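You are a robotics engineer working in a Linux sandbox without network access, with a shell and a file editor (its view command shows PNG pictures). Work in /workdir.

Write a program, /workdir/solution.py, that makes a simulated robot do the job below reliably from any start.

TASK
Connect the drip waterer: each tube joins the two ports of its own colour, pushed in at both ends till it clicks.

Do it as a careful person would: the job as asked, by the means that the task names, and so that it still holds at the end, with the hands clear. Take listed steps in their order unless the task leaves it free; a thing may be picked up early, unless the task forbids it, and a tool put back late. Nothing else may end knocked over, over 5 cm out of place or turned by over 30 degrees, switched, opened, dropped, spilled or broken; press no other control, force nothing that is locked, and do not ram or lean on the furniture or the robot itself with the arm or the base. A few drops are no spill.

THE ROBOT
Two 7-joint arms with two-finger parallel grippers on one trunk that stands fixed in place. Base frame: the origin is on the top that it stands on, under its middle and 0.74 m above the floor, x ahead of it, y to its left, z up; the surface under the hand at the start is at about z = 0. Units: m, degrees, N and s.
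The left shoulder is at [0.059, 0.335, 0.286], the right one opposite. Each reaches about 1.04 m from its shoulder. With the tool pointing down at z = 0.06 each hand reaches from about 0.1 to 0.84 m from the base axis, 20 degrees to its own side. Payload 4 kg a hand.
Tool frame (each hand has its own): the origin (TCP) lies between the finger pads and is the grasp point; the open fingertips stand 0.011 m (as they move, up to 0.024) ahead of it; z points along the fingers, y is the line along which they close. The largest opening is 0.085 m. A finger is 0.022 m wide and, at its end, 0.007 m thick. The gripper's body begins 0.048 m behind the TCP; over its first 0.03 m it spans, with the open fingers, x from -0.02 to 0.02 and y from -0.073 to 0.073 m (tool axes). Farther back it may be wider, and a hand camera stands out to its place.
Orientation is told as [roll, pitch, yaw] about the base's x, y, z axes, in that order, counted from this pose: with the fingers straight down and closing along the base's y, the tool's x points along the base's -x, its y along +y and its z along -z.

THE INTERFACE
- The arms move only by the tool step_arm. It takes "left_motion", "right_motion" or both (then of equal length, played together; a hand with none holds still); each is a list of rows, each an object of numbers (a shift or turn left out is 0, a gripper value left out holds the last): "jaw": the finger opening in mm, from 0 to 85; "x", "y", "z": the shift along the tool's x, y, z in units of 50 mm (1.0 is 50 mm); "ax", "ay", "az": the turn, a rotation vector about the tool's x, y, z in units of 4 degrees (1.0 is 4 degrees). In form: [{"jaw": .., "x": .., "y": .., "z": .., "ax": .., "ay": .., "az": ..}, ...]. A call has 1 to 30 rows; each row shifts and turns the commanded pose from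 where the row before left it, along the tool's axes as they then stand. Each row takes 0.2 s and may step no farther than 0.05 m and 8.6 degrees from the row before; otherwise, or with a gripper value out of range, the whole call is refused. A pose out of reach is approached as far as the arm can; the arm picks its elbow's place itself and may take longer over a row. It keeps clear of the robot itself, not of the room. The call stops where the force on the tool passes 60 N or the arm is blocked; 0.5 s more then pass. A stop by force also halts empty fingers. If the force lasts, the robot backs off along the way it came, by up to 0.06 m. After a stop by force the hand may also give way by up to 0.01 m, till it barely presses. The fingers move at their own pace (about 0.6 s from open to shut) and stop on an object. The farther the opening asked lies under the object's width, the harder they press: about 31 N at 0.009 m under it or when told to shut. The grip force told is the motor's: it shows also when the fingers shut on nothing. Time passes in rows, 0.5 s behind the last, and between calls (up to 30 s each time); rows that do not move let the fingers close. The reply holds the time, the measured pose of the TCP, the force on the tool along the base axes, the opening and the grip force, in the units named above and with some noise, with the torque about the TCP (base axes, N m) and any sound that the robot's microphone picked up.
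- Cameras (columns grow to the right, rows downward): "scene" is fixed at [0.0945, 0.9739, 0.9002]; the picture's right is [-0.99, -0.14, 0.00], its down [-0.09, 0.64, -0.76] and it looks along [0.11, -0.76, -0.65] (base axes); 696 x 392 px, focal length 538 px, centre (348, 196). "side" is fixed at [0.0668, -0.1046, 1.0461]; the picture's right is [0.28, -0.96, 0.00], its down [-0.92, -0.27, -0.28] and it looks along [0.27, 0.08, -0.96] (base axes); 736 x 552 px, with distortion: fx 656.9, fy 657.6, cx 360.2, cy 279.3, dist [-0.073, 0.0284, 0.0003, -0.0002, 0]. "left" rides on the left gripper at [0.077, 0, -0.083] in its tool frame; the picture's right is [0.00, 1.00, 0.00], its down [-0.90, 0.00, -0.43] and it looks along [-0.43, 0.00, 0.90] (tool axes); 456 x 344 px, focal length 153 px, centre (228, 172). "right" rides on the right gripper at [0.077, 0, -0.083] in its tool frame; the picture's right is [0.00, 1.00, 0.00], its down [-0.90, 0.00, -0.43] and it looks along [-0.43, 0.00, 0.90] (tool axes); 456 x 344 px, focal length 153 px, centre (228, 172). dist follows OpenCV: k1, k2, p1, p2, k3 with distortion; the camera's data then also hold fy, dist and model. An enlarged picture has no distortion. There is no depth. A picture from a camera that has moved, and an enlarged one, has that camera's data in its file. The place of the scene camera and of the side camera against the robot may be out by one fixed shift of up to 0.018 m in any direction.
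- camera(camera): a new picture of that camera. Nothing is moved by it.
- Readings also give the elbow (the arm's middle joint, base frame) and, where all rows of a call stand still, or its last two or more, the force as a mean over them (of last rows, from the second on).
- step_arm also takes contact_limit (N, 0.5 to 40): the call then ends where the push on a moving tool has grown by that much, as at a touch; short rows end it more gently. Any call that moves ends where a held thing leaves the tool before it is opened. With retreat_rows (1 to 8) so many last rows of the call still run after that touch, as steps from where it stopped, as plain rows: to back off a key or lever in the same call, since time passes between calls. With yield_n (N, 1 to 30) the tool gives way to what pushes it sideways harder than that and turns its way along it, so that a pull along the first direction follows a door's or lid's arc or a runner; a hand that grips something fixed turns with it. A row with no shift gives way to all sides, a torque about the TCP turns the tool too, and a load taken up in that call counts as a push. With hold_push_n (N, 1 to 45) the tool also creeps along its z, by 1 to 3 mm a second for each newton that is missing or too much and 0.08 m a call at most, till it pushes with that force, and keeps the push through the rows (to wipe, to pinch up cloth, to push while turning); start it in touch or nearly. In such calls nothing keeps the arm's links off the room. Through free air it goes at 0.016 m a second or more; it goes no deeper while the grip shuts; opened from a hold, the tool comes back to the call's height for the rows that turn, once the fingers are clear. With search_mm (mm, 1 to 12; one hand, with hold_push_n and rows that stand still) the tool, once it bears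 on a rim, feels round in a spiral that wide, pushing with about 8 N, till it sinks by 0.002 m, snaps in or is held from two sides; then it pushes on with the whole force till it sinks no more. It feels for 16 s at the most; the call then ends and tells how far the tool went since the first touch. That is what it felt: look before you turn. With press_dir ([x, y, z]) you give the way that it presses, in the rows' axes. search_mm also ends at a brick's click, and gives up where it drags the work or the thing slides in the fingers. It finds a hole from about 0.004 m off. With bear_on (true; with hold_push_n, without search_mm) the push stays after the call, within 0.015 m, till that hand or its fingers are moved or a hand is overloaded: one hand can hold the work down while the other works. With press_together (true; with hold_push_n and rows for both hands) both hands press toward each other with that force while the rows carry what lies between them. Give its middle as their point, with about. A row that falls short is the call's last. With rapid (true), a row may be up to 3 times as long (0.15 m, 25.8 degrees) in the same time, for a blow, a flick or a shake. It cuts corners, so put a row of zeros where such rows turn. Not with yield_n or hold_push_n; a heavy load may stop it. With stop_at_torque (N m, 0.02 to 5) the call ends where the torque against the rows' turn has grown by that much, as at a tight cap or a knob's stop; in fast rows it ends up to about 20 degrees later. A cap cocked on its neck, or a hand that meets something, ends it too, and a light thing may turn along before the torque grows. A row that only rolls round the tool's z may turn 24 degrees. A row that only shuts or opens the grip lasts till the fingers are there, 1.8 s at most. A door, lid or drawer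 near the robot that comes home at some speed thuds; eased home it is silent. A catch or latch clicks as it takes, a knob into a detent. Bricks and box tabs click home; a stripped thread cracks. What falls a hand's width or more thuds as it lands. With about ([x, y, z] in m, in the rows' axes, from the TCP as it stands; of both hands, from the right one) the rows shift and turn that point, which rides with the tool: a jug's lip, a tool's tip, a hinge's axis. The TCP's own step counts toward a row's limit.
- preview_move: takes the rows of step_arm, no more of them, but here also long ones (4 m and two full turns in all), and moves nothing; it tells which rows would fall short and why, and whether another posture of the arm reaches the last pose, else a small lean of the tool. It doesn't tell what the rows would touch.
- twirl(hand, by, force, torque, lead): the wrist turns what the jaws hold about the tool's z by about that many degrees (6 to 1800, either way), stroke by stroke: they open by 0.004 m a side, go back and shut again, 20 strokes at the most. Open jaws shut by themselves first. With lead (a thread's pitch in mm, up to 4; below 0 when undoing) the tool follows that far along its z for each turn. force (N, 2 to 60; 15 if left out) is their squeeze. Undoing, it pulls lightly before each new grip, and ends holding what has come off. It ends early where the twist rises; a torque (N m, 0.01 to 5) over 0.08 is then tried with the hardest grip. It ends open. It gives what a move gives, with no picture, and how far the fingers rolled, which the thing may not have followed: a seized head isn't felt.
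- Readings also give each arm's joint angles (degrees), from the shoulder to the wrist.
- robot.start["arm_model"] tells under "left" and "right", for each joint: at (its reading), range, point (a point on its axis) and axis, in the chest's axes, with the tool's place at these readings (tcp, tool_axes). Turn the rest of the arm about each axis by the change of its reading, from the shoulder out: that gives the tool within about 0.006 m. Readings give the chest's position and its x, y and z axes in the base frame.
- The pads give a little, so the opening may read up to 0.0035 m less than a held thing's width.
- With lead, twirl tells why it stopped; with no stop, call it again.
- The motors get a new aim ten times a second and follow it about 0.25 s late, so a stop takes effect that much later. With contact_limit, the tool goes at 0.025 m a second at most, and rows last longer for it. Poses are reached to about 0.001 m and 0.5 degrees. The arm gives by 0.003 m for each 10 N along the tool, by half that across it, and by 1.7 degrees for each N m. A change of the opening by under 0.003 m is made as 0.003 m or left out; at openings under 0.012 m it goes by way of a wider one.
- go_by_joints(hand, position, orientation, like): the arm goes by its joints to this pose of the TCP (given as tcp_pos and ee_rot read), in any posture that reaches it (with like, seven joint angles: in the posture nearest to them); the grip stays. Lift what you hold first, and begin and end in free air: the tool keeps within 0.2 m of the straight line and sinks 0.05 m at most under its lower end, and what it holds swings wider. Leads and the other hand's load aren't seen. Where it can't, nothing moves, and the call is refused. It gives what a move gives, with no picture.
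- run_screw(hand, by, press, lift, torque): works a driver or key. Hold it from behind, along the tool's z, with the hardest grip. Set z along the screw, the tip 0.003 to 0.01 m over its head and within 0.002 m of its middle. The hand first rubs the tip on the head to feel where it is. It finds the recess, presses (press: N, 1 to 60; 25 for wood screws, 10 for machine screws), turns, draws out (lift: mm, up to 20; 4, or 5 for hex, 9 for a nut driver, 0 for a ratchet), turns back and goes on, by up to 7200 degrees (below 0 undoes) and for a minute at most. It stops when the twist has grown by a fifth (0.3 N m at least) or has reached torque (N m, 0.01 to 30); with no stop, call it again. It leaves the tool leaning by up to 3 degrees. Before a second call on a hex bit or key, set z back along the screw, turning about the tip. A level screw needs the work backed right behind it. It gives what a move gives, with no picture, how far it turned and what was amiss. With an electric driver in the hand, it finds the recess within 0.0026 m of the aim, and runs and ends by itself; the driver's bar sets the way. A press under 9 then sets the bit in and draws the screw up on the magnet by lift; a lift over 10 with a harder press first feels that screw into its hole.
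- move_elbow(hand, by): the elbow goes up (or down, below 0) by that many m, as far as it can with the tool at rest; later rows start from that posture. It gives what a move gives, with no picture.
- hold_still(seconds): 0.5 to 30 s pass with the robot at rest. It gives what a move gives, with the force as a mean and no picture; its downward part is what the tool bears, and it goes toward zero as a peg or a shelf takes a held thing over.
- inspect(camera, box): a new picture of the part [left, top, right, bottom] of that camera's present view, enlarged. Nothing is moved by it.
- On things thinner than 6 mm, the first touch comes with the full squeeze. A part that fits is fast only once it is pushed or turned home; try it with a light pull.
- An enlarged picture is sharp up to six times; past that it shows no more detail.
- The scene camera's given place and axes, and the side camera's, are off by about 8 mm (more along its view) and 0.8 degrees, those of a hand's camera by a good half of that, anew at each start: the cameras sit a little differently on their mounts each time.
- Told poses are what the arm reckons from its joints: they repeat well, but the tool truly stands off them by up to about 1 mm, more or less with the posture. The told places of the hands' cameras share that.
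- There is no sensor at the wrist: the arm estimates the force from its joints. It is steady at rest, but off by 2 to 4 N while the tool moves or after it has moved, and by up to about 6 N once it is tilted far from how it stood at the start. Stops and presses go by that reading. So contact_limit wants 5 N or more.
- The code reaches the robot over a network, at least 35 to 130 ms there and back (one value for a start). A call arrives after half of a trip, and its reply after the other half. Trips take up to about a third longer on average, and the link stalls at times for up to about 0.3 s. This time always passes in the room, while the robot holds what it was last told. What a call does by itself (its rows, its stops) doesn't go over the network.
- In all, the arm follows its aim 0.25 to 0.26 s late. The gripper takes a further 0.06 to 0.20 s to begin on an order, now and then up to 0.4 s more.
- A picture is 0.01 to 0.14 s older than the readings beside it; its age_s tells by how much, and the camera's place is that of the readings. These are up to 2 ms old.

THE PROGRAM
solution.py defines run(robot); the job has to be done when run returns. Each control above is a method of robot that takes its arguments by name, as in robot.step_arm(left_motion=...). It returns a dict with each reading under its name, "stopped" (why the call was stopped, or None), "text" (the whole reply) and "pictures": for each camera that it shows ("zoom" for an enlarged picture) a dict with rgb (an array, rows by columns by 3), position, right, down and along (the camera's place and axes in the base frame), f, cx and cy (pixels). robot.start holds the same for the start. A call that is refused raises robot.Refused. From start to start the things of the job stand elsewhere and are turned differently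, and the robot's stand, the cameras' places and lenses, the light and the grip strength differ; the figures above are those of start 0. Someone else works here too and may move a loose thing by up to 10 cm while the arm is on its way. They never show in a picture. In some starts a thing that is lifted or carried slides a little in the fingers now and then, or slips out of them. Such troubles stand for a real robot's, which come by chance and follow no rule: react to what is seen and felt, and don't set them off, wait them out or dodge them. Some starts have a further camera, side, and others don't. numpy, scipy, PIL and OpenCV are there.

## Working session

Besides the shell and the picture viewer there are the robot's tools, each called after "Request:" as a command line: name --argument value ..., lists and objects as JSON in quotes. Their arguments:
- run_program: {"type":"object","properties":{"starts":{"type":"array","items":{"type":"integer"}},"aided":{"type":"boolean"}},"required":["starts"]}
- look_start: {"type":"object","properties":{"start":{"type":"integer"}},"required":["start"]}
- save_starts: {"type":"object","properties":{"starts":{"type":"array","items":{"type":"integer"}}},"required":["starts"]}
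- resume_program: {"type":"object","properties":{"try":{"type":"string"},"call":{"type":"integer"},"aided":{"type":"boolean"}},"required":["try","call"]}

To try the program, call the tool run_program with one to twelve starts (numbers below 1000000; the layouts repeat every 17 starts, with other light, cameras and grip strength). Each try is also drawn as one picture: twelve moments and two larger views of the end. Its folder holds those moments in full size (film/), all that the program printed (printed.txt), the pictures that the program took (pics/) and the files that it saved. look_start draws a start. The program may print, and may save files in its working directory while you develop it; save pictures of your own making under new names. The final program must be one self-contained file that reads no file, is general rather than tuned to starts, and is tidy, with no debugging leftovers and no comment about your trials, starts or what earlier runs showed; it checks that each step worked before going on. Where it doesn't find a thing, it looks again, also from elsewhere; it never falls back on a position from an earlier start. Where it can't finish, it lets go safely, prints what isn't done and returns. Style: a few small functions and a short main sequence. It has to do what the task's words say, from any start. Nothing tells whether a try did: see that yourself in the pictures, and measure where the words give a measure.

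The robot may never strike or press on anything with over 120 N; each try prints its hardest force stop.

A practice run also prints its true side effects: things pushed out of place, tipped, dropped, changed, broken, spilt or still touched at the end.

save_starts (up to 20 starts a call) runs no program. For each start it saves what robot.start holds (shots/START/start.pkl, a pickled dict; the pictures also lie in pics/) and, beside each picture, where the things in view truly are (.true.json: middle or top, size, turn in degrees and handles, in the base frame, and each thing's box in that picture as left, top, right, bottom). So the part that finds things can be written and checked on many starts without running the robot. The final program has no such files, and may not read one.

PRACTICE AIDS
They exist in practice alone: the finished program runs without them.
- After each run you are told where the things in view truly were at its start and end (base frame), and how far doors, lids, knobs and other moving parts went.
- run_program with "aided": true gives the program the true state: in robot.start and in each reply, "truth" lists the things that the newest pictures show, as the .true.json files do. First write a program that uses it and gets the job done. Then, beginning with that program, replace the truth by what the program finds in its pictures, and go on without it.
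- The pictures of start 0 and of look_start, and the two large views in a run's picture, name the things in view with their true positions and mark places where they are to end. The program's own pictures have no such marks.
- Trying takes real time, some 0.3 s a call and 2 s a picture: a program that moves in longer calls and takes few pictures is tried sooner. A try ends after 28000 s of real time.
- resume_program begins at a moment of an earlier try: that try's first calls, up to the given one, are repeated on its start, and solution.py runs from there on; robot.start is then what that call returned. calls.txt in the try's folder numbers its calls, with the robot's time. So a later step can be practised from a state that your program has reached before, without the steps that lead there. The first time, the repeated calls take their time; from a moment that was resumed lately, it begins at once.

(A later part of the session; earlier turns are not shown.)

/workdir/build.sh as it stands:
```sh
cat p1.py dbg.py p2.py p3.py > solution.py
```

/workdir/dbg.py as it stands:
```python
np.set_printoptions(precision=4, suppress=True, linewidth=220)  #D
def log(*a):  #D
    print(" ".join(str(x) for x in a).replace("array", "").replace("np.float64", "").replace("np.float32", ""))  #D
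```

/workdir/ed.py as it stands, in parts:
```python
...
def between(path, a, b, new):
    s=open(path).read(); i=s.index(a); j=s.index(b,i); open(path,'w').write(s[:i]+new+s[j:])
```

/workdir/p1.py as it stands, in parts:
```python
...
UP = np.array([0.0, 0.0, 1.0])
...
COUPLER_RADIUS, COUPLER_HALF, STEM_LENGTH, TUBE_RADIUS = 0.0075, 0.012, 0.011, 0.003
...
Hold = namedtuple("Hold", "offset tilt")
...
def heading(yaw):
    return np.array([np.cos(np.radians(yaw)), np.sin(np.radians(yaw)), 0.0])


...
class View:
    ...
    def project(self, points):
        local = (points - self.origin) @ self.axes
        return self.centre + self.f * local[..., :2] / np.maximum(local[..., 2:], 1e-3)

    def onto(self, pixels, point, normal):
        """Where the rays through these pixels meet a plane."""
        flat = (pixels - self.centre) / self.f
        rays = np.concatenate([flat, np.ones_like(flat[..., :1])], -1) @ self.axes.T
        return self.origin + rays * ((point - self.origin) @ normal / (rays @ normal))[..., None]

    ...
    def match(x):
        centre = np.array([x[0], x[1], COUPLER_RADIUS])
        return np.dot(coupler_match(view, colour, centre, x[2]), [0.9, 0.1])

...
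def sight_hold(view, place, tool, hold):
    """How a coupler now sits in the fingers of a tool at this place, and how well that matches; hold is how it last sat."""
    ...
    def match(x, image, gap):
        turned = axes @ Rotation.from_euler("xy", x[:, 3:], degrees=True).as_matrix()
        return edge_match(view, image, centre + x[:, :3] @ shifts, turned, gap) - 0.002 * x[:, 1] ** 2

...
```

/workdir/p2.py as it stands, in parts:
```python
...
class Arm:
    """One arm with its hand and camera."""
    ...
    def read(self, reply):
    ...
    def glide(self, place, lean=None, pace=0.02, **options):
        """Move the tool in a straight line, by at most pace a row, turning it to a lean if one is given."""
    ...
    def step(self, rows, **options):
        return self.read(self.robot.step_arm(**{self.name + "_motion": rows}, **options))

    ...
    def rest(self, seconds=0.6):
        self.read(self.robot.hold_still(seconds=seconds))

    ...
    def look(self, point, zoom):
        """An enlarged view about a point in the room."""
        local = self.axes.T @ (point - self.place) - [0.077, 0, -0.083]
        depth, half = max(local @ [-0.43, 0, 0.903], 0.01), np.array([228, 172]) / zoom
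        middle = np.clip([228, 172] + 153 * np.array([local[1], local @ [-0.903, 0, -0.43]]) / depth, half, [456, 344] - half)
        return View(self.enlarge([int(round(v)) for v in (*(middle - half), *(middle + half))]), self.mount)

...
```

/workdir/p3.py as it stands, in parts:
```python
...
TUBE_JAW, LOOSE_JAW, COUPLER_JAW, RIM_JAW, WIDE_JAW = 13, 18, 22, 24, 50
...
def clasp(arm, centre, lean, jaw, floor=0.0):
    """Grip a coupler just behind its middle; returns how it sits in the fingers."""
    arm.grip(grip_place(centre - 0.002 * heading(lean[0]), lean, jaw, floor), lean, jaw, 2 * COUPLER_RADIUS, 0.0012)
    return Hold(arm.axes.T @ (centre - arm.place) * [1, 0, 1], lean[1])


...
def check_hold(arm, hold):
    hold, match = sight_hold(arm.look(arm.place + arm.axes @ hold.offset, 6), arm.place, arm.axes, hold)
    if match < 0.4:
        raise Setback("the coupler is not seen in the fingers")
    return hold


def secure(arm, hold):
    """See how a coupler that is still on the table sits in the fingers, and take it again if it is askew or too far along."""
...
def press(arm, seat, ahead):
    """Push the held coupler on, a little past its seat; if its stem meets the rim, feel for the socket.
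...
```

```bash
cd /workdir; cat > t_click.py <<'E'
import re,glob,sys,numpy as np
rows=[]
for d in sorted(glob.glob('runs/0*')):
    n=int(d[5:8])
    if n<int(sys.argv[1]): continue
    try: L=open(d+'/printed.txt').read().split('\n')
    except: continue
    cur=None;full=None;hold=None;k=0
    for l in L:
        m=re.match(r'connect (\w+) .* to (.*) (left|right) \[ *(\S+) +(\S+) +(\S+?) *\]',l)
        if m: cur=(m[1],m[2],m[3],float(m[5]));k=0
        if l.startswith('reseat'): cur=None
        m=re.match(r'   full \[(.*?)\] \[(.*?)\]',l)
        if m: full=(np.array(m[1].split(),float),np.array(m[2].split(),float))
        if l.startswith('   in'): full=None; rim='RIM' in l
        m=re.match(r'   pushed \[(.*?)\] \[(.*?)\] (\w+)',l)
        if m and cur:
            k+=1; rows.append((d[5:],cur,k,full,rim,m[3]=='snap'))
import collections
S=collections.defaultdict(list)
for r in rows:
    if r[2]==1: S[(r[1][1].split()[-1],r[1][3])].append(r)
for key in sorted(S):
    R=S[key]; F=[np.hypot(*r[3][1][:2]) for r in R if r[3] and r[5]]; X=[r[3][0][0] for r in R if r[3] and r[5]]
    print(key,len(R),'noclick',sum(not r[5] for r in R),'rim',sum(r[4] for r in R),'F %.1f +- %.1f'%(np.mean(F),np.std(F)),'x %.1f +- %.1f'%(np.mean(X),np.std(X)))
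for r in rows:
    if not r[5] or r[2]>1: print(r[0],r[1],r[2],r[3],r[4],r[5])
E
python t_click.py 30
```

```text
('canister', 28.0) 34 noclick 2 rim 1 F 14.2 +- 2.5 x -0.0 +- 0.8
('planter', 10.0) 11 noclick 0 rim 0 F 12.1 +- 1.8 x 1.0 +- 0.4
('planter', 16.0) 52 noclick 1 rim 1 F 12.1 +- 2.2 x 1.0 +- 0.6
('planter', 22.0) 57 noclick 2 rim 1 F 11.5 +- 2.3 x 0.9 +- 0.5
('planter', 28.0) 24 noclick 7 rim 1 F 13.0 +- 2.5 x 0.6 +- 0.8
('pump', 10.0) 8 noclick 0 rim 1 F 11.0 +- 2.6 x 1.0 +- 0.4
('pump', 16.0) 96 noclick 0 rim 2 F 11.4 +- 2.1 x 0.7 +- 0.7
('pump', 22.0) 25 noclick 0 rim 1 F 11.5 +- 2.6 x 0.6 +- 0.6
('pump', 28.0) 46 noclick 2 rim 1 F 13.1 +- 2.5 x -0.1 +- 0.7
031_start102 ('green', 'pump', 'left', 16.0) 2 (array([ 1. , -0.1,  0. ]), array([-10.9,   1.4,   2.1])) False True
031_start108 ('white', 'canister', 'left', 28.0) 1 (array([-4.2,  0.1, -2. ]), array([-22.9,   2.1,   6.4])) False False
031_start108 ('white', 'canister', 'left', 28.0) 2 (array([ 0.1,  0. , -0.2]), array([-15.2,   3. ,   3.9])) False True
031_start108 ('red', 'left planter', 'left', 28.0) 1 (array([-3.2,  1.2, -1.8]), array([-20. ,  -2. ,   4.5])) False False
031_start108 ('red', 'left planter', 'left', 28.0) 2 (array([0. , 0.1, 0. ]), array([-14.1,  -0.2,   4.1])) False True
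031_start113 ('yellow', 'right planter', 'right', 28.0) 1 None False False
031_start113 ('yellow', 'right planter', 'right', 28.0) 2 (array([-2.3,  0.5,  1.6]), array([-15. ,   2.1,   9.2])) False False
031_start114 ('red', 'left planter', 'left', 28.0) 1 (array([-3.1,  1.2, -1.6]), array([-19.8,  -1.8,   4.1])) False False
031_start114 ('red', 'left planter', 'left', 28.0) 2 (array([ 1.1,  0.8, -0.6]), array([-11.1,  -1.3,   0.6])) False True
031_start118 ('blue', 'left planter', 'left', 28.0) 1 (array([-1.4, -0. ,  0.5]), array([-15.2,   1.4,   4.5])) False False
031_start118 ('blue', 'left planter', 'left', 28.0) 2 (array([1.4, 0. , 0.8]), array([-14.1,   1.9,   1.9])) False True
036_start127 ('blue', 'left planter', 'left', 22.0) 1 (array([-2. ,  0.2,  0.2]), array([-10.5,  -6.2,  -4.1])) False False
036_start127 ('blue', 'left planter', 'left', 22.0) 2 (array([ 1.1, -0. ,  0.8]), array([-7.6, -5.4, -2.6])) False True
036_start131 ('green', 'right planter', 'right', 16.0) 1 (array([-2.1,  0.3,  0.7]), array([-18. ,   5. ,   2.7])) False False
036_start131 ('green', 'right planter', 'right', 16.0) 2 (array([ 0.9, -0.1,  0. ]), array([-14.2,   2.8,   0.8])) False True
036_start135 ('blue', 'left planter', 'left', 28.0) 1 (array([-1.9, -0.8,  1.3]), array([-16.5,  -3. ,  -1.6])) False False
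036_start135 ('blue', 'left planter', 'left', 28.0) 2 None True False
036_start138 ('white', 'canister', 'left', 28.0) 1 (array([-5.2, -1.4,  1.1]), array([-20.7,  -1.4,  -0.5])) False False
036_start138 ('white', 'canister', 'left', 28.0) 2 (array([ 0.5, -1.2,  1.4]), array([-14.2,  -0.8,   0.6])) False True
039_start131 ('white', 'pump', 'right', 28.0) 1 (array([-1.2,  0.4,  1.8]), array([-13.6,  -1.9,  -0.6])) False False
039_start131 ('white', 'pump', 'right', 28.0) 2 (array([ 0.3, -0.2,  0.6]), array([-14.7,  -1.2,   2.3])) False True
039_start133 ('yellow', 'right planter', 'right', 22.0) 1 (array([-0.8, -0.1, -1. ]), array([-14.2,   1.4,  -3.7])) False False
039_start133 ('yellow', 'right planter', 'right', 22.0) 2 (array([ 1.8, -0.2, -0.1]), array([-9.3,  1.3, -3.1])) False True
039_start135 ('blue', 'left planter', 'left', 28.0) 1 (array([-2. , -1.5,  1.5]), array([-19. ,  -3.9,   2.6])) False False
039_start135 ('blue', 'left planter', 'left', 28.0) 2 (array([-1.2, -0.9,  1.4]), array([-17.1,  -2.4,  -1.9])) False False
042_start142 ('red', 'pump', 'right', 28.0) 1 (array([-1.8, -0.2, -0.4]), array([-10.3,   1.8,  -5.6])) False False
042_start142 ('red', 'pump', 'right', 28.0) 2 (array([2.2, 0. , 0.9]), array([-8.5, -1. , -4.4])) False True
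042_start169 ('red', 'left planter', 'left', 28.0) 1 (array([-2.3,  0.3,  0.8]), array([-14.4,  -0.7,  -0.9])) False False
042_start169 ('red', 'left planter', 'left', 28.0) 2 (array([-1.8, -0.1,  0.7]), array([-13.2,  -1.1,   0.7])) False False
```

```bash
cd /workdir; sed -n 205,240p runs/041_start165/calls.txt | tr '\n' ';'; echo; python - <<'E'
import glob
for d in ('041_start165','041_start161'):
    P=sorted(int(f.split('/')[-1].split('_')[0]) for f in glob.glob(f'runs/{d}/pics/*_zoom.png'))
    C=[int(l.split()[0]) for l in open(f'runs/{d}/calls.txt') if 'inspect' in l]
    M=dict(zip(P,C)); print(len(P),len(C),{p:M[p] for p in (262,267,272,280,397,404,419,612,618,623,629,632,643) if p in M})
E
cat tmp/sabotage.py
cat > solution.py <<'E'
def run(robot):
    print({k: v for k, v in robot.start.items() if "opening" in k or "grasp" in k or "tcp_pos" in k or "ee_rot" in k})
    r = robot.hold_still(seconds=0.5)
    print({k: v for k, v in r.items() if "opening" in k or "grasp" in k or "tcp_pos" in k or "ee_rot" in k})
E
```

```text
205 303.1 s go_by_joints;206 305.1 s go_by_joints;207 307.9 s go_by_joints;208 310.7 s go_by_joints;209 313.4 s go_by_joints;210 315.8 s go_by_joints;211 317.2 s step_arm;212 318.9 s go_by_joints;213 320.1 s hold_still;214 320.2 s inspect;215 321.8 s step_arm;216 324.8 s step_arm;217 325.9 s hold_still;218 327.6 s step_arm;219 328.7 s hold_still;220 330.1 s step_arm;221 333.6 s step_arm;222 335.2 s go_by_joints;223 338.7 s step_arm;224 340.6 s step_arm;225 341.4 s step_arm;226 342.5 s hold_still;227 342.6 s inspect;228 343.8 s step_arm;229 345.1 s step_arm;230 346.2 s hold_still;231 347.4 s step_arm;232 347.5 s inspect;233 349.7 s step_arm;234 350.9 s step_arm;235 352.0 s hold_still;236 353.2 s step_arm;237 353.3 s inspect;238 357.9 s step_arm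;239 360.5 s go_by_joints;240 362.8 s go_by_joints;
369 369 {262: 227, 267: 232, 272: 237, 280: 244, 397: 353, 404: 360, 419: 374, 629: 575}
148 148 {272: 236, 404: 360, 612: 560, 618: 565, 623: 570, 629: 576, 632: 579, 643: 590}

_advance = Job.advance
def advance(self):
    table = self.table
    plugs = [(s, c) for s in table.stations for c in sorted(s.joined)]
    if len(plugs) >= 9 and not hasattr(self, "spoilt"):
        self.spoilt = True
        station, colour = plugs[-1]
        arm, costs = table.taker(station, colour)
        lean, ahead = table.plan_push(arm, station, colour, min(costs, key=costs.get)).lean, heading(station.pose[2])
        place = station.port(colour) - (COUPLER_HALF + 0.005) * ahead - attitude(*lean) @ [0, 0, 0.02]
        self.hover(arm, place, lean)
        arm.grip(place, lean, COUPLER_JAW, 2 * COUPLER_RADIUS)
        home = arm.place
        for k in range(3, 14):
            arm.glide(home - 0.001 * k * ahead)
            log("SABOTAGE", station.name, colour, k, round((home - arm.place) @ ahead * 1000, 1), round(arm.force @ ahead, 1), arm.popped)
            if arm.popped:
                break
        arm.glide(home - 0.004 * ahead)
        return True
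    return _advance(self)
Job.advance = advance
```

Request:
resume_program --try "041_start165" --call 236

```text
start 165: the program ran to its end; ended at 354 s after 1 calls; force stops 0; side effects: dw tube yellow a is still touched; dw tube yellow is still touched; picture: runs/043_start165/film.png
truly, at the start (base frame, m): red tube middle [0.249, 0.138, 0.004]; red coupler middle [0.246, 0.416, 0.007], turned 4.0 degrees; red coupler middle [0.261, -0.138, 0.007], turned 30.0 degrees; blue tube middle [0.252, -0.029, 0.003]; blue coupler middle [0.287, 0.213, 0.007], turned 1.0 degrees; blue coupler middle [0.215, -0.27, 0.007], turned -2.0 degrees; green tube middle [0.376, -0.071, 0.004]; green coupler middle [0.338, 0.109, 0.007], turned 8.0 degrees; green coupler middle [0.417, -0.251, 0.007], turned 10.0 degrees; yellow tube middle [0.341, -0.188, 0.004]; yellow coupler middle [0.276, -0.05, 0.007], turned 31.0 degrees; yellow coupler middle [0.375, -0.338, 0.007], turned 3.0 degrees; white tube middle [0.373, 0.227, 0.004]; white coupler middle [0.349, 0.37, 0.007], turned 8.0 degrees; white coupler middle [0.396, 0.085, 0.007], turned 8.0 degrees; silver dragon planter middle [0.573, -0.288, 0.077], turned -92.0 degrees
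truly, at the end (base frame, m): red tube middle [0.249, 0.138, 0.004]; red coupler middle [0.246, 0.416, 0.007], turned 3.0 degrees; red coupler middle [0.261, -0.138, 0.007], turned 15.0 degrees; blue tube middle [0.252, -0.029, 0.003]; blue coupler middle [0.287, 0.213, 0.007], turned 1.0 degrees; blue coupler middle [0.215, -0.27, 0.007], turned -2.0 degrees; green tube middle [0.375, -0.072, 0.004]; green coupler middle [0.331, 0.107, 0.007], turned 17.0 degrees; green coupler middle [0.417, -0.251, 0.007], turned 12.0 degrees; yellow tube middle [0.375, -0.192, 0.014]; yellow coupler middle [0.301, -0.066, 0.007], turned 3.0 degrees; yellow coupler middle [0.499, -0.246, 0.036], turned -91.0 degrees; white tube middle [0.391, 0.094, 0.026]; white coupler middle [0.455, 0.158, 0.036], turned -104.0 degrees; white coupler middle [0.469, 0.025, 0.036], turned 90.0 degrees; silver dragon planter middle [0.573, -0.288, 0.077], turned -92.0 degrees
{'left_tcp_pos': [0.3133, -0.089, 0.0271], 'left_ee_rot': [-0.1, -16.1, 121.4], 'left_opening': 0.0156, 'left_grasp_force': 27.0, 'right_tcp_pos': [0.5203, -0.3596, 0.5696], 'right_ee_rot': [-0.1, -24.9, -34.9], 'right_opening': 0.0216, 'right_grasp_force': 0.0}
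{'left_tcp_pos': [0.3133, -0.089, 0.0271], 'left_ee_rot': [-0.1, -16.1, 121.4], 'left_opening': 0.0156, 'left_grasp_force': 26.2, 'right_tcp_pos': [0.5204, -0.3596, 0.5696], 'right_ee_rot': [-0.1, -25.0, -34.8], 'right_opening': 0.0216, 'right_grasp_force': 0.0}
```

Request:
resume_program --try "041_start161" --call 569

```text
start 161: the program ran to its end; ended at 905 s after 1 calls; force stops 0; side effects: dw tube red a is still touched; picture: runs/044_start161/film.png
truly, at the start (base frame, m): red tube middle [0.278, 0.136, 0.003]; red coupler middle [0.225, 0.41, 0.007], turned 12.0 degrees; red coupler middle [0.296, -0.142, 0.007], turned -8.0 degrees; blue tube middle [0.262, -0.067, 0.003]; blue coupler middle [0.262, 0.182, 0.007], turned -2.0 degrees; blue coupler middle [0.262, -0.317, 0.007], turned -2.0 degrees; green tube middle [0.381, -0.145, 0.004]; green coupler middle [0.318, 0.028, 0.007], turned 21.0 degrees; green coupler middle [0.445, -0.317, 0.007], turned 22.0 degrees; yellow tube middle [0.365, -0.189, 0.006]; yellow coupler middle [0.408, -0.041, 0.008], turned 68.0 degrees; yellow coupler middle [0.348, -0.342, 0.007], turned -7.0 degrees; white tube middle [0.395, 0.09, 0.004]; white coupler middle [0.36, 0.23, 0.007], turned 9.0 degrees; white coupler middle [0.43, -0.051, 0.007], turned 7.0 degrees; water canister middle [0.601, 0.134, 0.083], turned -94.0 degrees
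truly, at the end (base frame, m): red tube middle [0.305, 0.067, 0.009]; red coupler middle [0.299, 0.316, 0.008], turned 2.0 degrees; red coupler middle [0.469, -0.055, 0.036], turned -87.0 degrees; blue tube middle [0.38, 0.116, 0.016]; blue coupler middle [0.514, 0.268, 0.036], turned 114.0 degrees; blue coupler middle [0.469, -0.015, 0.036], turned 70.0 degrees; green tube middle [0.404, -0.214, 0.021]; green coupler middle [0.47, -0.095, 0.036], turned 151.0 degrees; green coupler middle [0.497, -0.322, 0.036], turned -92.0 degrees; yellow tube middle [0.407, -0.201, 0.024]; yellow coupler middle [0.469, -0.135, 0.035], turned -168.0 degrees; yellow coupler middle [0.501, -0.242, 0.036], turned -92.0 degrees; white tube middle [0.398, 0.08, 0.025]; white coupler middle [0.473, 0.142, 0.035], turned -108.0 degrees; white coupler middle [0.469, 0.025, 0.036], turned -38.0 degrees; deck leg middle [0.297, 0.475, 0.02], turned 90.0 degrees
{'left_tcp_pos': [0.3003, 0.2972, 0.0288], 'left_ee_rot': [-0.2, -27.8, 101.2], 'left_opening': 0.0161, 'left_grasp_force': 32.0, 'right_tcp_pos': [0.5197, -0.3597, 0.5699], 'right_ee_rot': [0.0, -24.9, -34.8], 'right_opening': 0.0216, 'right_grasp_force': 0.1}
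{'left_tcp_pos': [0.3002, 0.2972, 0.0288], 'left_ee_rot': [-0.1, -27.8, 101.2], 'left_opening': 0.0161, 'left_grasp_force': 32.2, 'right_tcp_pos': [0.5197, -0.3597, 0.5699], 'right_ee_rot': [0.0, -24.9, -34.8], 'right_opening': 0.0216, 'right_grasp_force': 0.1}
```

```bash
cd /workdir; sh build.sh; cat tools_io.py; cat t_hold.py | head -40; grep -h -A3 "   again" runs/0[23]*/printed.txt runs/042*/printed.txt | cut -c1-90 | head -90; python - <<'E'
import glob,re,numpy as np
S=[];S2=[]
for d in sorted(glob.glob('runs/0*')):
    if int(d[5:8])<28: continue
    L=open(d+'/printed.txt').read().split('\n')
    for a,b in zip(L,L[1:]):
        if b.startswith('   hold'): (S if a.startswith('   grip') else S2).append(float(b.split()[-1]))
for s in S,S2: print(len(s),np.sort(s)[:30])
E
```

```text
import json, numpy as np
from PIL import Image
def load(path):
    p = json.load(open(path + '.json'))
    p = {k: (np.array(v) if isinstance(v, list) else v) for k, v in p.items()}
    p['rgb'] = np.array(Image.open(path + '.png').convert('RGB'))
    return p
import sys,re,glob,time
exec(open('solution.py').read())
from tools_io import load
def facet_edges():
    a=np.radians(np.arange(-157.5,180,45))
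    rear,shoulder,front=[np.c_[np.full(8,x),r*1.082*np.sin(a),r*1.082*np.cos(a)] for x,r in ((-0.012,R0),(-X1,0.0075),(X2,0.0075))]
    pairs=[(rear[k],rear[k+1]) for k in (2,3,4)]+[(shoulder[k],shoulder[k+1]) for k in (0,2,3,4,6)]+[(front[k],front[k+1]) for k in (2,3,4)]+[(shoulder[k],front[k]) for k in (2,3,4,5)]
    return np.array(pairs)
R0,X1,X2=0.0065,0.011,0.011
def outline_score(view,image,centres,turns,E,gap):
    ends=view.project(centres[:,None,None]+np.einsum('nij,ekj->neki',turns,E))
    along=ends[:,:,1]-ends[:,:,0]
    across=along[...,::-1]*[1,-1]/np.linalg.norm(along,axis=-1,keepdims=True)*gap
    px=ends[:,:,:1]+along[:,:,None]*np.linspace(0.1,0.9,7)[:,None]
    def at(p):
        p=(p-0.5).astype(np.float32); sh=p.shape
        return cv2.remap(image,p.reshape(sh[0],-1,2),None,cv2.INTER_LINEAR).reshape(*sh[:-1],3)
    step=(at(px+across[:,:,None])-at(px-across[:,:,None]))
    return np.tanh(np.linalg.norm(step,axis=-1)/30).mean(2)
def sight(view,centre,axes,E):
    ray=(centre-view.origin)/np.linalg.norm(centre-view.origin)
    moves=np.array([np.cross(ray,axes[:,1]),ray,axes[:,1]])/1000
    def pose(x): return centre+x[:,:3]@moves, axes@Rotation.from_euler('xyz',x[:,3:],degrees=True).as_matrix()
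    def score(x,image,gap): return outline_score(view,image,*pose(x),E,gap).mean(1)
    rgb=view.rgb.astype(np.float32)
    coarse=cv2.GaussianBlur(rgb,(0,0),1.5); fine=cv2.GaussianBlur(rgb,(0,0),1.0)
    X=lattice(np.arange(-8,8.1,0.4),[-4,0,4],[0],np.arange(-20,21,8),np.arange(-27,28,3),[0])
    s=score(X,coarse,3)
    best=None
    for x in X[np.argsort(-s)[:3]]:
        for im,g in ((coarse,3),(fine,1.2)):
            r=minimize(lambda x:-score(x[None],im,g)[0],x,method='Nelder-Mead',options={'initial_simplex':np.vstack([x,x+np.diag([.3,1.5,.3,4,2,1])]),'xatol':0.1,'fatol':1e-4}); x=r.x
        if best is None or r.fun<best.fun: best=r
    c,t=pose(best.x[None]); return c[0],t[0],-best.fun,best.x
def cases(run):
    txt=open(run+'/printed.txt').read()
    mounts=[np.array(m.split()[:6],float) for m in re.findall(r'mount \[(.*?)\]',txt)]
    for f in sorted(glob.glob(run+'/pics/*_zoom.json')):
        p=load(f[:-5])
        if p['f']<900: continue
   again 7.4 0.73
   grip 0.0147 [-0.2  0.6 -0.6] [-0.8  1.7 -0.9]
   hold [ 9.3  3.  -0.6  1.7 -1. ] 0.74
   route 3 0.02
--
   again 4.5 0.73
   grip 0.0148 [ 0.7 -0.1 -0.6] [-0.8 -1.6  0.9]
   hold [4.6 4.9 0.4 1.1 0.4] 0.67
   hold [-0.6  0.4 -0.1  2.  -0.4] 0.84
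--
   again 11.2 0.68
   grip 0.0147 [ 0.2  0.3 -0.3] [1.3 0.2 0.1]
   hold [7.1 0.8 0.3 2.7 1.2] 0.61
   hold [-0.   4.  -0.6  2.2  0.3] 0.75
--
   again 4.6 0.51
   grip 0.0129 [ 0.2 -0.1  0.1] [-0.5 -3.1  3.8]
   hold [ 7.1  0.2 -0.3 21.9 -7.5] 0.49
   hold [ 5.5  1.1 -0.7 -3.6 12.3] 0.48
--
   again 2.6 0.49
   grip 0.0165 [ 0.8 -0.4 -0.4] [-0.4 -0.1  0.8]
   hold [  1.9  -0.6   0.8 -30.2  -0.4] 0.52
   hold [ -0.5   0.5   0.8 -24.4   1.6] 0.49
--
   again 4.1 0.77
     > stopped in row 2 (right hand): the force on the tool changed by as much as was a No
   down [-3.7806 -0.8328  2.4977] [ 2.2 -2.3  3.2]
   trouble: the fingers met something on their way down
--
   again -4.8 0.5
   grip 0.0157 [ 0.3 -0.5 -0.2] [ 0.2 -0.2  1.3]
   hold [  9.5  -0.5   1.1 -21.1  -2.7] 0.6
   hold [  4.2   1.9  -0.3 -28.8 -11.1] 0.57
--
   again 13.6 0.55
   grip 0.0153 [ 0.   0.6 -0.2] [ 0.7 -1.4  2.1]
   hold [  8.8   3.2   0.8 -35.    2.1] 0.5
   hold [ 0.7  3.4 -0.2  5.4 -2.4] 0.61
--
   again 5.5 0.78
   grip 0.0152 [1.  0.4 0.4] [ 0.  -0.6 -0.7]
   hold [ 4.9  4.2 -0.4 -6.  -0.3] 0.76
   hold [-0.2  0.8  0.5 -6.6 -0. ] 0.83
--
   again 4.7 0.78
   grip 0.0148 [ 0.5 -0.6 -0.6] [ 0.  -1.   0.1]
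   hold [ 1.   1.4 -0.3 -1.   0.1] 0.83
   hold [-0.8  0.   0.5 -1.4  0.1] 0.8
--
   again 0.3 0.55
   grip 0.0148 [ 0.4 -0.3  0.2] [-0.7  1.   1.4]
   hold [-0.7 -0.6  1.5  0.6  0.6] 0.82
   hold [ 0.6 -0.1 -1.3  1.2 -0.2] 0.78
--
   again 10.7 0.75
   grip 0.0157 [0.5 0.1 0.2] [ 2.6  0.6 -1.8]
   hold [  9.5   1.1  -0.3 -21.7  13.5] 0.53
   hold [-0.2  3.2  0.8  7.3 -2.2] 0.7
--
   again -0.2 0.53
   grip 0.0156 [ 0.1  0.2 -0.3] [-0.6 -0.7  0.8]
   hold [ 1.3  1.6  0.9  4.3 20.9] 0.48
   trouble: the coupler sits askew in the fingers
--
   again 9.6 0.54
   grip 0.0147 [ 0.2 -0.2 -0.3] [-1.9 -1.5  0.9]
   hold [ 3.8  3.  -0.8 -0.5  1. ] 0.56
   hold [ 0.1  3.2  0.5 -1.5 -0.5] 0.69
--
   again 10.5 0.56
   grip 0.0152 [-0.  -0.5  0. ] [-0.7  1.2  0.7]
   hold [4.3 1.2 0.8 3.2 3.1] 0.46
   hold [  4.4   1.2   0.9   4.8 -17.6] 0.5
--
   again 4.4 0.63
   grip 0.0147 [ 0.2  0.3 -0.8] [2.8 1.6 1. ]
   hold [2.5 4.4 0.3 0.3 1.1] 0.65
   hold [-0.1  1.4  0.2  0.3 -0.2] 0.82
--
   again -2.3 0.52
   grip 0.0148 [ 0.3 -0.6  0.1] [ 0.6  0.6 -0.6]
   hold [  1.2   2.2  -1.8 -23.7   0.1] 0.61
   hold [-0.4  0.   1.2  1.3 -0.1] 0.85
--
   again 21.6 0.45
   grip 0.0125 [-0.3  0.  -0.7] [ 1.1 -1.2  2.1]
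   trouble: the fingers shut to 12.5 mm
   rest at [0.34 0.16] 77 0.08
--
373 [0.45 0.46 0.48 0.52 0.53 0.53 0.54 0.55 0.56 0.56 0.56 0.57 0.57 0.59
 0.61 0.63 0.63 0.63 0.64 0.65 0.65 0.66 0.66 0.66 0.67 0.69 0.69 0.7
 0.7  0.7 ]
451 [0.47 0.47 0.5  0.5  0.53 0.55 0.58 0.61 0.61 0.62 0.63 0.63 0.64 0.64
 0.65 0.65 0.65 0.66 0.66 0.66 0.66 0.66 0.67 0.67 0.67 0.67 0.67 0.68
 0.68 0.68]
```

```bash
cd /workdir; sh build.sh; cat >> solution.py <<'E'


def run(robot):
    arm = Arm.__new__(Arm)
    arm.robot, arm.name, arm.side = robot, "left", 1
    arm.mount, arm.clicks, arm.popped, arm.gains = np.array([0.0002, 0.0002, -0.0049, 0.0049, 0.0044, -0.0052]), 0, False, np.ones(3, np.float32)
    r = arm.read(robot.hold_still(seconds=0.5))
    print(r["left_ee_rot"], arm.place, arm.opening)
    arm.lean = np.array([r["left_ee_rot"][2], -r["left_ee_rot"][1], 0])
    centre = arm.place + arm.axes[:, 2] * (COUPLER_RADIUS - arm.place[2]) / arm.axes[2, 2] + 0.002 * heading(arm.lean[0])
    hold = Hold(arm.axes.T @ (centre - arm.place), arm.lean[1])
    print(check_hold(arm, hold))
    hold = clasp(arm, centre, arm.lean, LOOSE_JAW, 0.005)
    print(arm.place, arm.force)
    for push in 15, 25, 35:
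        r = arm.step([{}] * 5, hold_push_n=push, press_dir=(-arm.axes.T @ UP).tolist())
        print(push, arm.place, arm.force, r["stopped"], r["time"], arm.opening)
        centre = arm.place + arm.axes[:, 2] * (COUPLER_RADIUS - arm.place[2]) / arm.axes[2, 2] + 0.002 * heading(arm.lean[0])
        hold = Hold(arm.axes.T @ (centre - arm.place), arm.lean[1])
        print(check_hold(arm, hold))
    arm.glide(arm.place + 0.03 * UP)
    arm.rest()
    print(check_hold(arm, hold))
E
```

```text
(no output)
```

Request:
resume_program --try "041_start165" --call 360

```text
start 165: the program ran to its end; ended at 595 s after 15 calls; force stops 0; side effects: dw tube yellow a is still touched; picture: runs/045_start165/film.png
truly, at the start (base frame, m): red tube middle [0.249, 0.138, 0.004]; red coupler middle [0.246, 0.416, 0.007], turned 4.0 degrees; red coupler middle [0.261, -0.138, 0.007], turned 30.0 degrees; blue tube middle [0.252, -0.029, 0.003]; blue coupler middle [0.287, 0.213, 0.007], turned 1.0 degrees; blue coupler middle [0.215, -0.27, 0.007], turned -2.0 degrees; green tube middle [0.376, -0.071, 0.004]; green coupler middle [0.338, 0.109, 0.007], turned 8.0 degrees; green coupler middle [0.417, -0.251, 0.007], turned 10.0 degrees; yellow tube middle [0.341, -0.188, 0.004]; yellow coupler middle [0.276, -0.05, 0.007], turned 31.0 degrees; yellow coupler middle [0.375, -0.338, 0.007], turned 3.0 degrees; white tube middle [0.373, 0.227, 0.004]; white coupler middle [0.349, 0.37, 0.007], turned 8.0 degrees; white coupler middle [0.396, 0.085, 0.007], turned 8.0 degrees; silver dragon planter middle [0.573, -0.288, 0.077], turned -92.0 degrees
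truly, at the end (base frame, m): red tube middle [0.249, 0.138, 0.004]; red coupler middle [0.246, 0.416, 0.007], turned 2.0 degrees; red coupler middle [0.261, -0.138, 0.007], turned 15.0 degrees; blue tube middle [0.252, -0.028, 0.003]; blue coupler middle [0.287, 0.213, 0.007], turned 0.0 degrees; blue coupler middle [0.215, -0.27, 0.007], turned -2.0 degrees; green tube middle [0.368, -0.076, 0.004]; green coupler middle [0.332, 0.104, 0.007], turned 14.0 degrees; green coupler middle [0.416, -0.253, 0.007], turned 21.0 degrees; yellow tube middle [0.356, -0.254, 0.028]; yellow coupler middle [0.268, -0.172, 0.019], turned -17.0 degrees; yellow coupler middle [0.498, -0.246, 0.036], turned -90.0 degrees; white tube middle [0.391, 0.094, 0.026]; white coupler middle [0.455, 0.158, 0.036], turned -104.0 degrees; white coupler middle [0.469, 0.025, 0.036], turned 90.0 degrees; silver dragon planter middle [0.573, -0.288, 0.077], turned -92.0 degrees
[7.7, -9.9, 78.4] [ 0.2698 -0.1773  0.0289] 0.0153
   hold [  0.3  -1.9   0.7  -7.6 -15.1] 0.81
Hold(offset=array([-0.0011,  0.0007,  0.0206]), tilt=np.float64(-5.246016585623883))
   grip 0.0147 [ 0.2 -0.  -0.5] [0.8 0.3 1.1]
[ 0.267  -0.1771  0.031 ] [0.8 0.3 1.1]
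15 [ 0.2674 -0.1782  0.0306] [-0.5  3.4 15.4] None 585.0 0.0147
   hold [  0.1  -2.3   0.6  -0.3 -16.7] 0.79
Hold(offset=array([-0.0007,  0.0006,  0.0218]), tilt=np.float64(-6.807685466589737))
25 [ 0.2677 -0.1793  0.0293] [-0.4  5.4 23.2] None 588.0 0.0147
   hold [ -0.1  -1.8   0.6  -0.6 -13.2] 0.83
Hold(offset=array([-0.0008,  0.0006,  0.021 ]), tilt=np.float64(-3.2827318536582535))
35 [ 0.2686 -0.1797  0.0261] [-2.4  9.2 36.3] None 591.1 0.0147
   hold [-0.3 -0.4  0.9  0.9 -5.1] 0.84
Hold(offset=array([-0.0015,  0.0009,  0.0191]), tilt=np.float64(4.7527155820113345))
   hold [-0.6 -0.2  0.8  0.8 -5. ] 0.84
Hold(offset=array([-0.0013,  0.0008,  0.0194]), tilt=np.float64(4.871480450858287))
```

```bash
cd /workdir; cat ed.py; python - <<'E'
import glob,re,numpy as np
P=[]
for d in sorted(glob.glob('runs/0*')):
    if not 28<=int(d[5:8])<=42: continue
    L=open(d+'/printed.txt').read().split('\n')
    for a,b in zip(L,L[1:]):
        if b.startswith('   hold') and a.startswith('   grip'):
            x=np.array(re.search(r'\[(.*?)\]',b)[1].split(),float); s=float(b.split()[-1])
            if abs(x[4])>3: print(d,b)
            P.append(x[4])
print(len(P))
E
cat > e1_tmp.py <<'E'
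from ed import *
between('p3.py','def secure(arm, hold):','def press(arm, seat, ahead):','''def review_hold(arm, hold):
    """How a coupler that is still on the table sits in the fingers: (hold, match, how far ahead of its expected place)."""
    centre = arm.place + arm.axes @ hold.offset
    view = arm.look(centre, 6)
    seen, match = sight_hold(view, arm.place, arm.axes, hold)
    return seen, match, (view.onto(view.project(arm.place + arm.axes @ seen.offset), centre, UP) - centre) @ heading(arm.lean[0])


''')
E
python e1_tmp.py; grep -n "def review_hold" -A12 p3.py
```

```text
def sub(path, old, new):
    s=open(path).read(); assert s.count(old)==1,(path,s.count(old),old[:60]); open(path,'w').write(s.replace(old,new))
def between(path, a, b, new):
    s=open(path).read(); i=s.index(a); j=s.index(b,i); open(path,'w').write(s[:i]+new+s[j:])
runs/031_start105    hold [ 0.1 -0.1  1.3 -4.2  3.5] 0.55
runs/031_start109    hold [ 7.   3.5 -1.1  1.2  6.6] 0.75
runs/031_start109    hold [  9.5   1.1  -0.3 -21.7  13.5] 0.53
runs/031_start112    hold [-0.1 -0.1  0.1 19.9 20.7] 0.53
runs/031_start112    hold [ 1.3  1.6  0.9  4.3 20.9] 0.48
runs/031_start112    hold [ 1.7  0.3  0.2 -2.2  3.8] 0.75
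runs/031_start112    hold [ 1.8  0.7  0.2 -1.7  3.1] 0.66
runs/031_start113    hold [ 0.4 -0.6  0.6  0.9  7.3] 0.7
runs/031_start118    hold [ 0.4 -0.8  1.  -0.5  5. ] 0.73
runs/036_start120    hold [ 0.8 -1.6  0.   3.  11.3] 0.7
runs/036_start121    hold [4.3 1.2 0.8 3.2 3.1] 0.46
runs/036_start130    hold [ 0.1 -1.5 -0.2 -0.3  7.2] 0.7
runs/036_start133    hold [ 1.6 -2.5  0.7  1.5 15.4] 0.73
runs/036_start135    hold [ 0.4 -1.2 -0.4  1.   5.6] 0.7
runs/036_start138    hold [  7.8   0.3  -1.1  24.7 -10.6] 0.45
runs/037_start132    hold [ 0.5 -0.1 -1.  -0.2  5. ] 0.73
runs/037_start132    hold [-2.   0.8  0.1 -7.6 -4.2] 0.77
runs/037_start132    hold [ 0.9  1.9 -1.3  9.4  3.3] 0.56
runs/037_start132    hold [-0.3  0.7 -1.3 10.1  3.6] 0.57
runs/037_start135    hold [ 0.1 -1.2 -0.5 -0.7  5. ] 0.73
runs/039_start131    hold [-2.8 -0.2 -0.4  4.4 -3.9] 0.82
runs/039_start133    hold [  1.2  -1.8   1.1 -14.9  11.9] 0.66
runs/039_start135    hold [ 0.5 -1.4 -0.3  0.5  5.7] 0.73
runs/039_start135    hold [-2.5 -0.3  0.2  2.1 -3.3] 0.84
runs/042_start161    hold [1.4 0.9 0.8 5.4 3.4] 0.63
runs/042_start169    hold [ 1.8 -1.4 -0.8 -0.2 14.9] 0.7
runs/042_start169    hold [ 0.7 -1.8 -0.6 -1.7 14. ] 0.74
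373
301:def review_hold(arm, hold):
302-    """How a coupler that is still on the table sits in the fingers: (hold, match, how far ahead of its expected place)."""
303-    centre = arm.place + arm.axes @ hold.offset
304-    view = arm.look(centre, 6)
305-    seen, match = sight_hold(view, arm.place, arm.axes, hold)
306-    return seen, match, (view.onto(view.project(arm.place + arm.axes @ seen.offset), centre, UP) - centre) @ heading(arm.lean[0])
307-
308-
309-def press(arm, seat, ahead):
310-    """Push the held coupler on, a little past its seat; if its stem meets the rim, feel for the socket.
311-
312-    A hand that leans back dips as it gives to the load, which would wedge the stem, so the push is aimed a little upward.
313-    """
```

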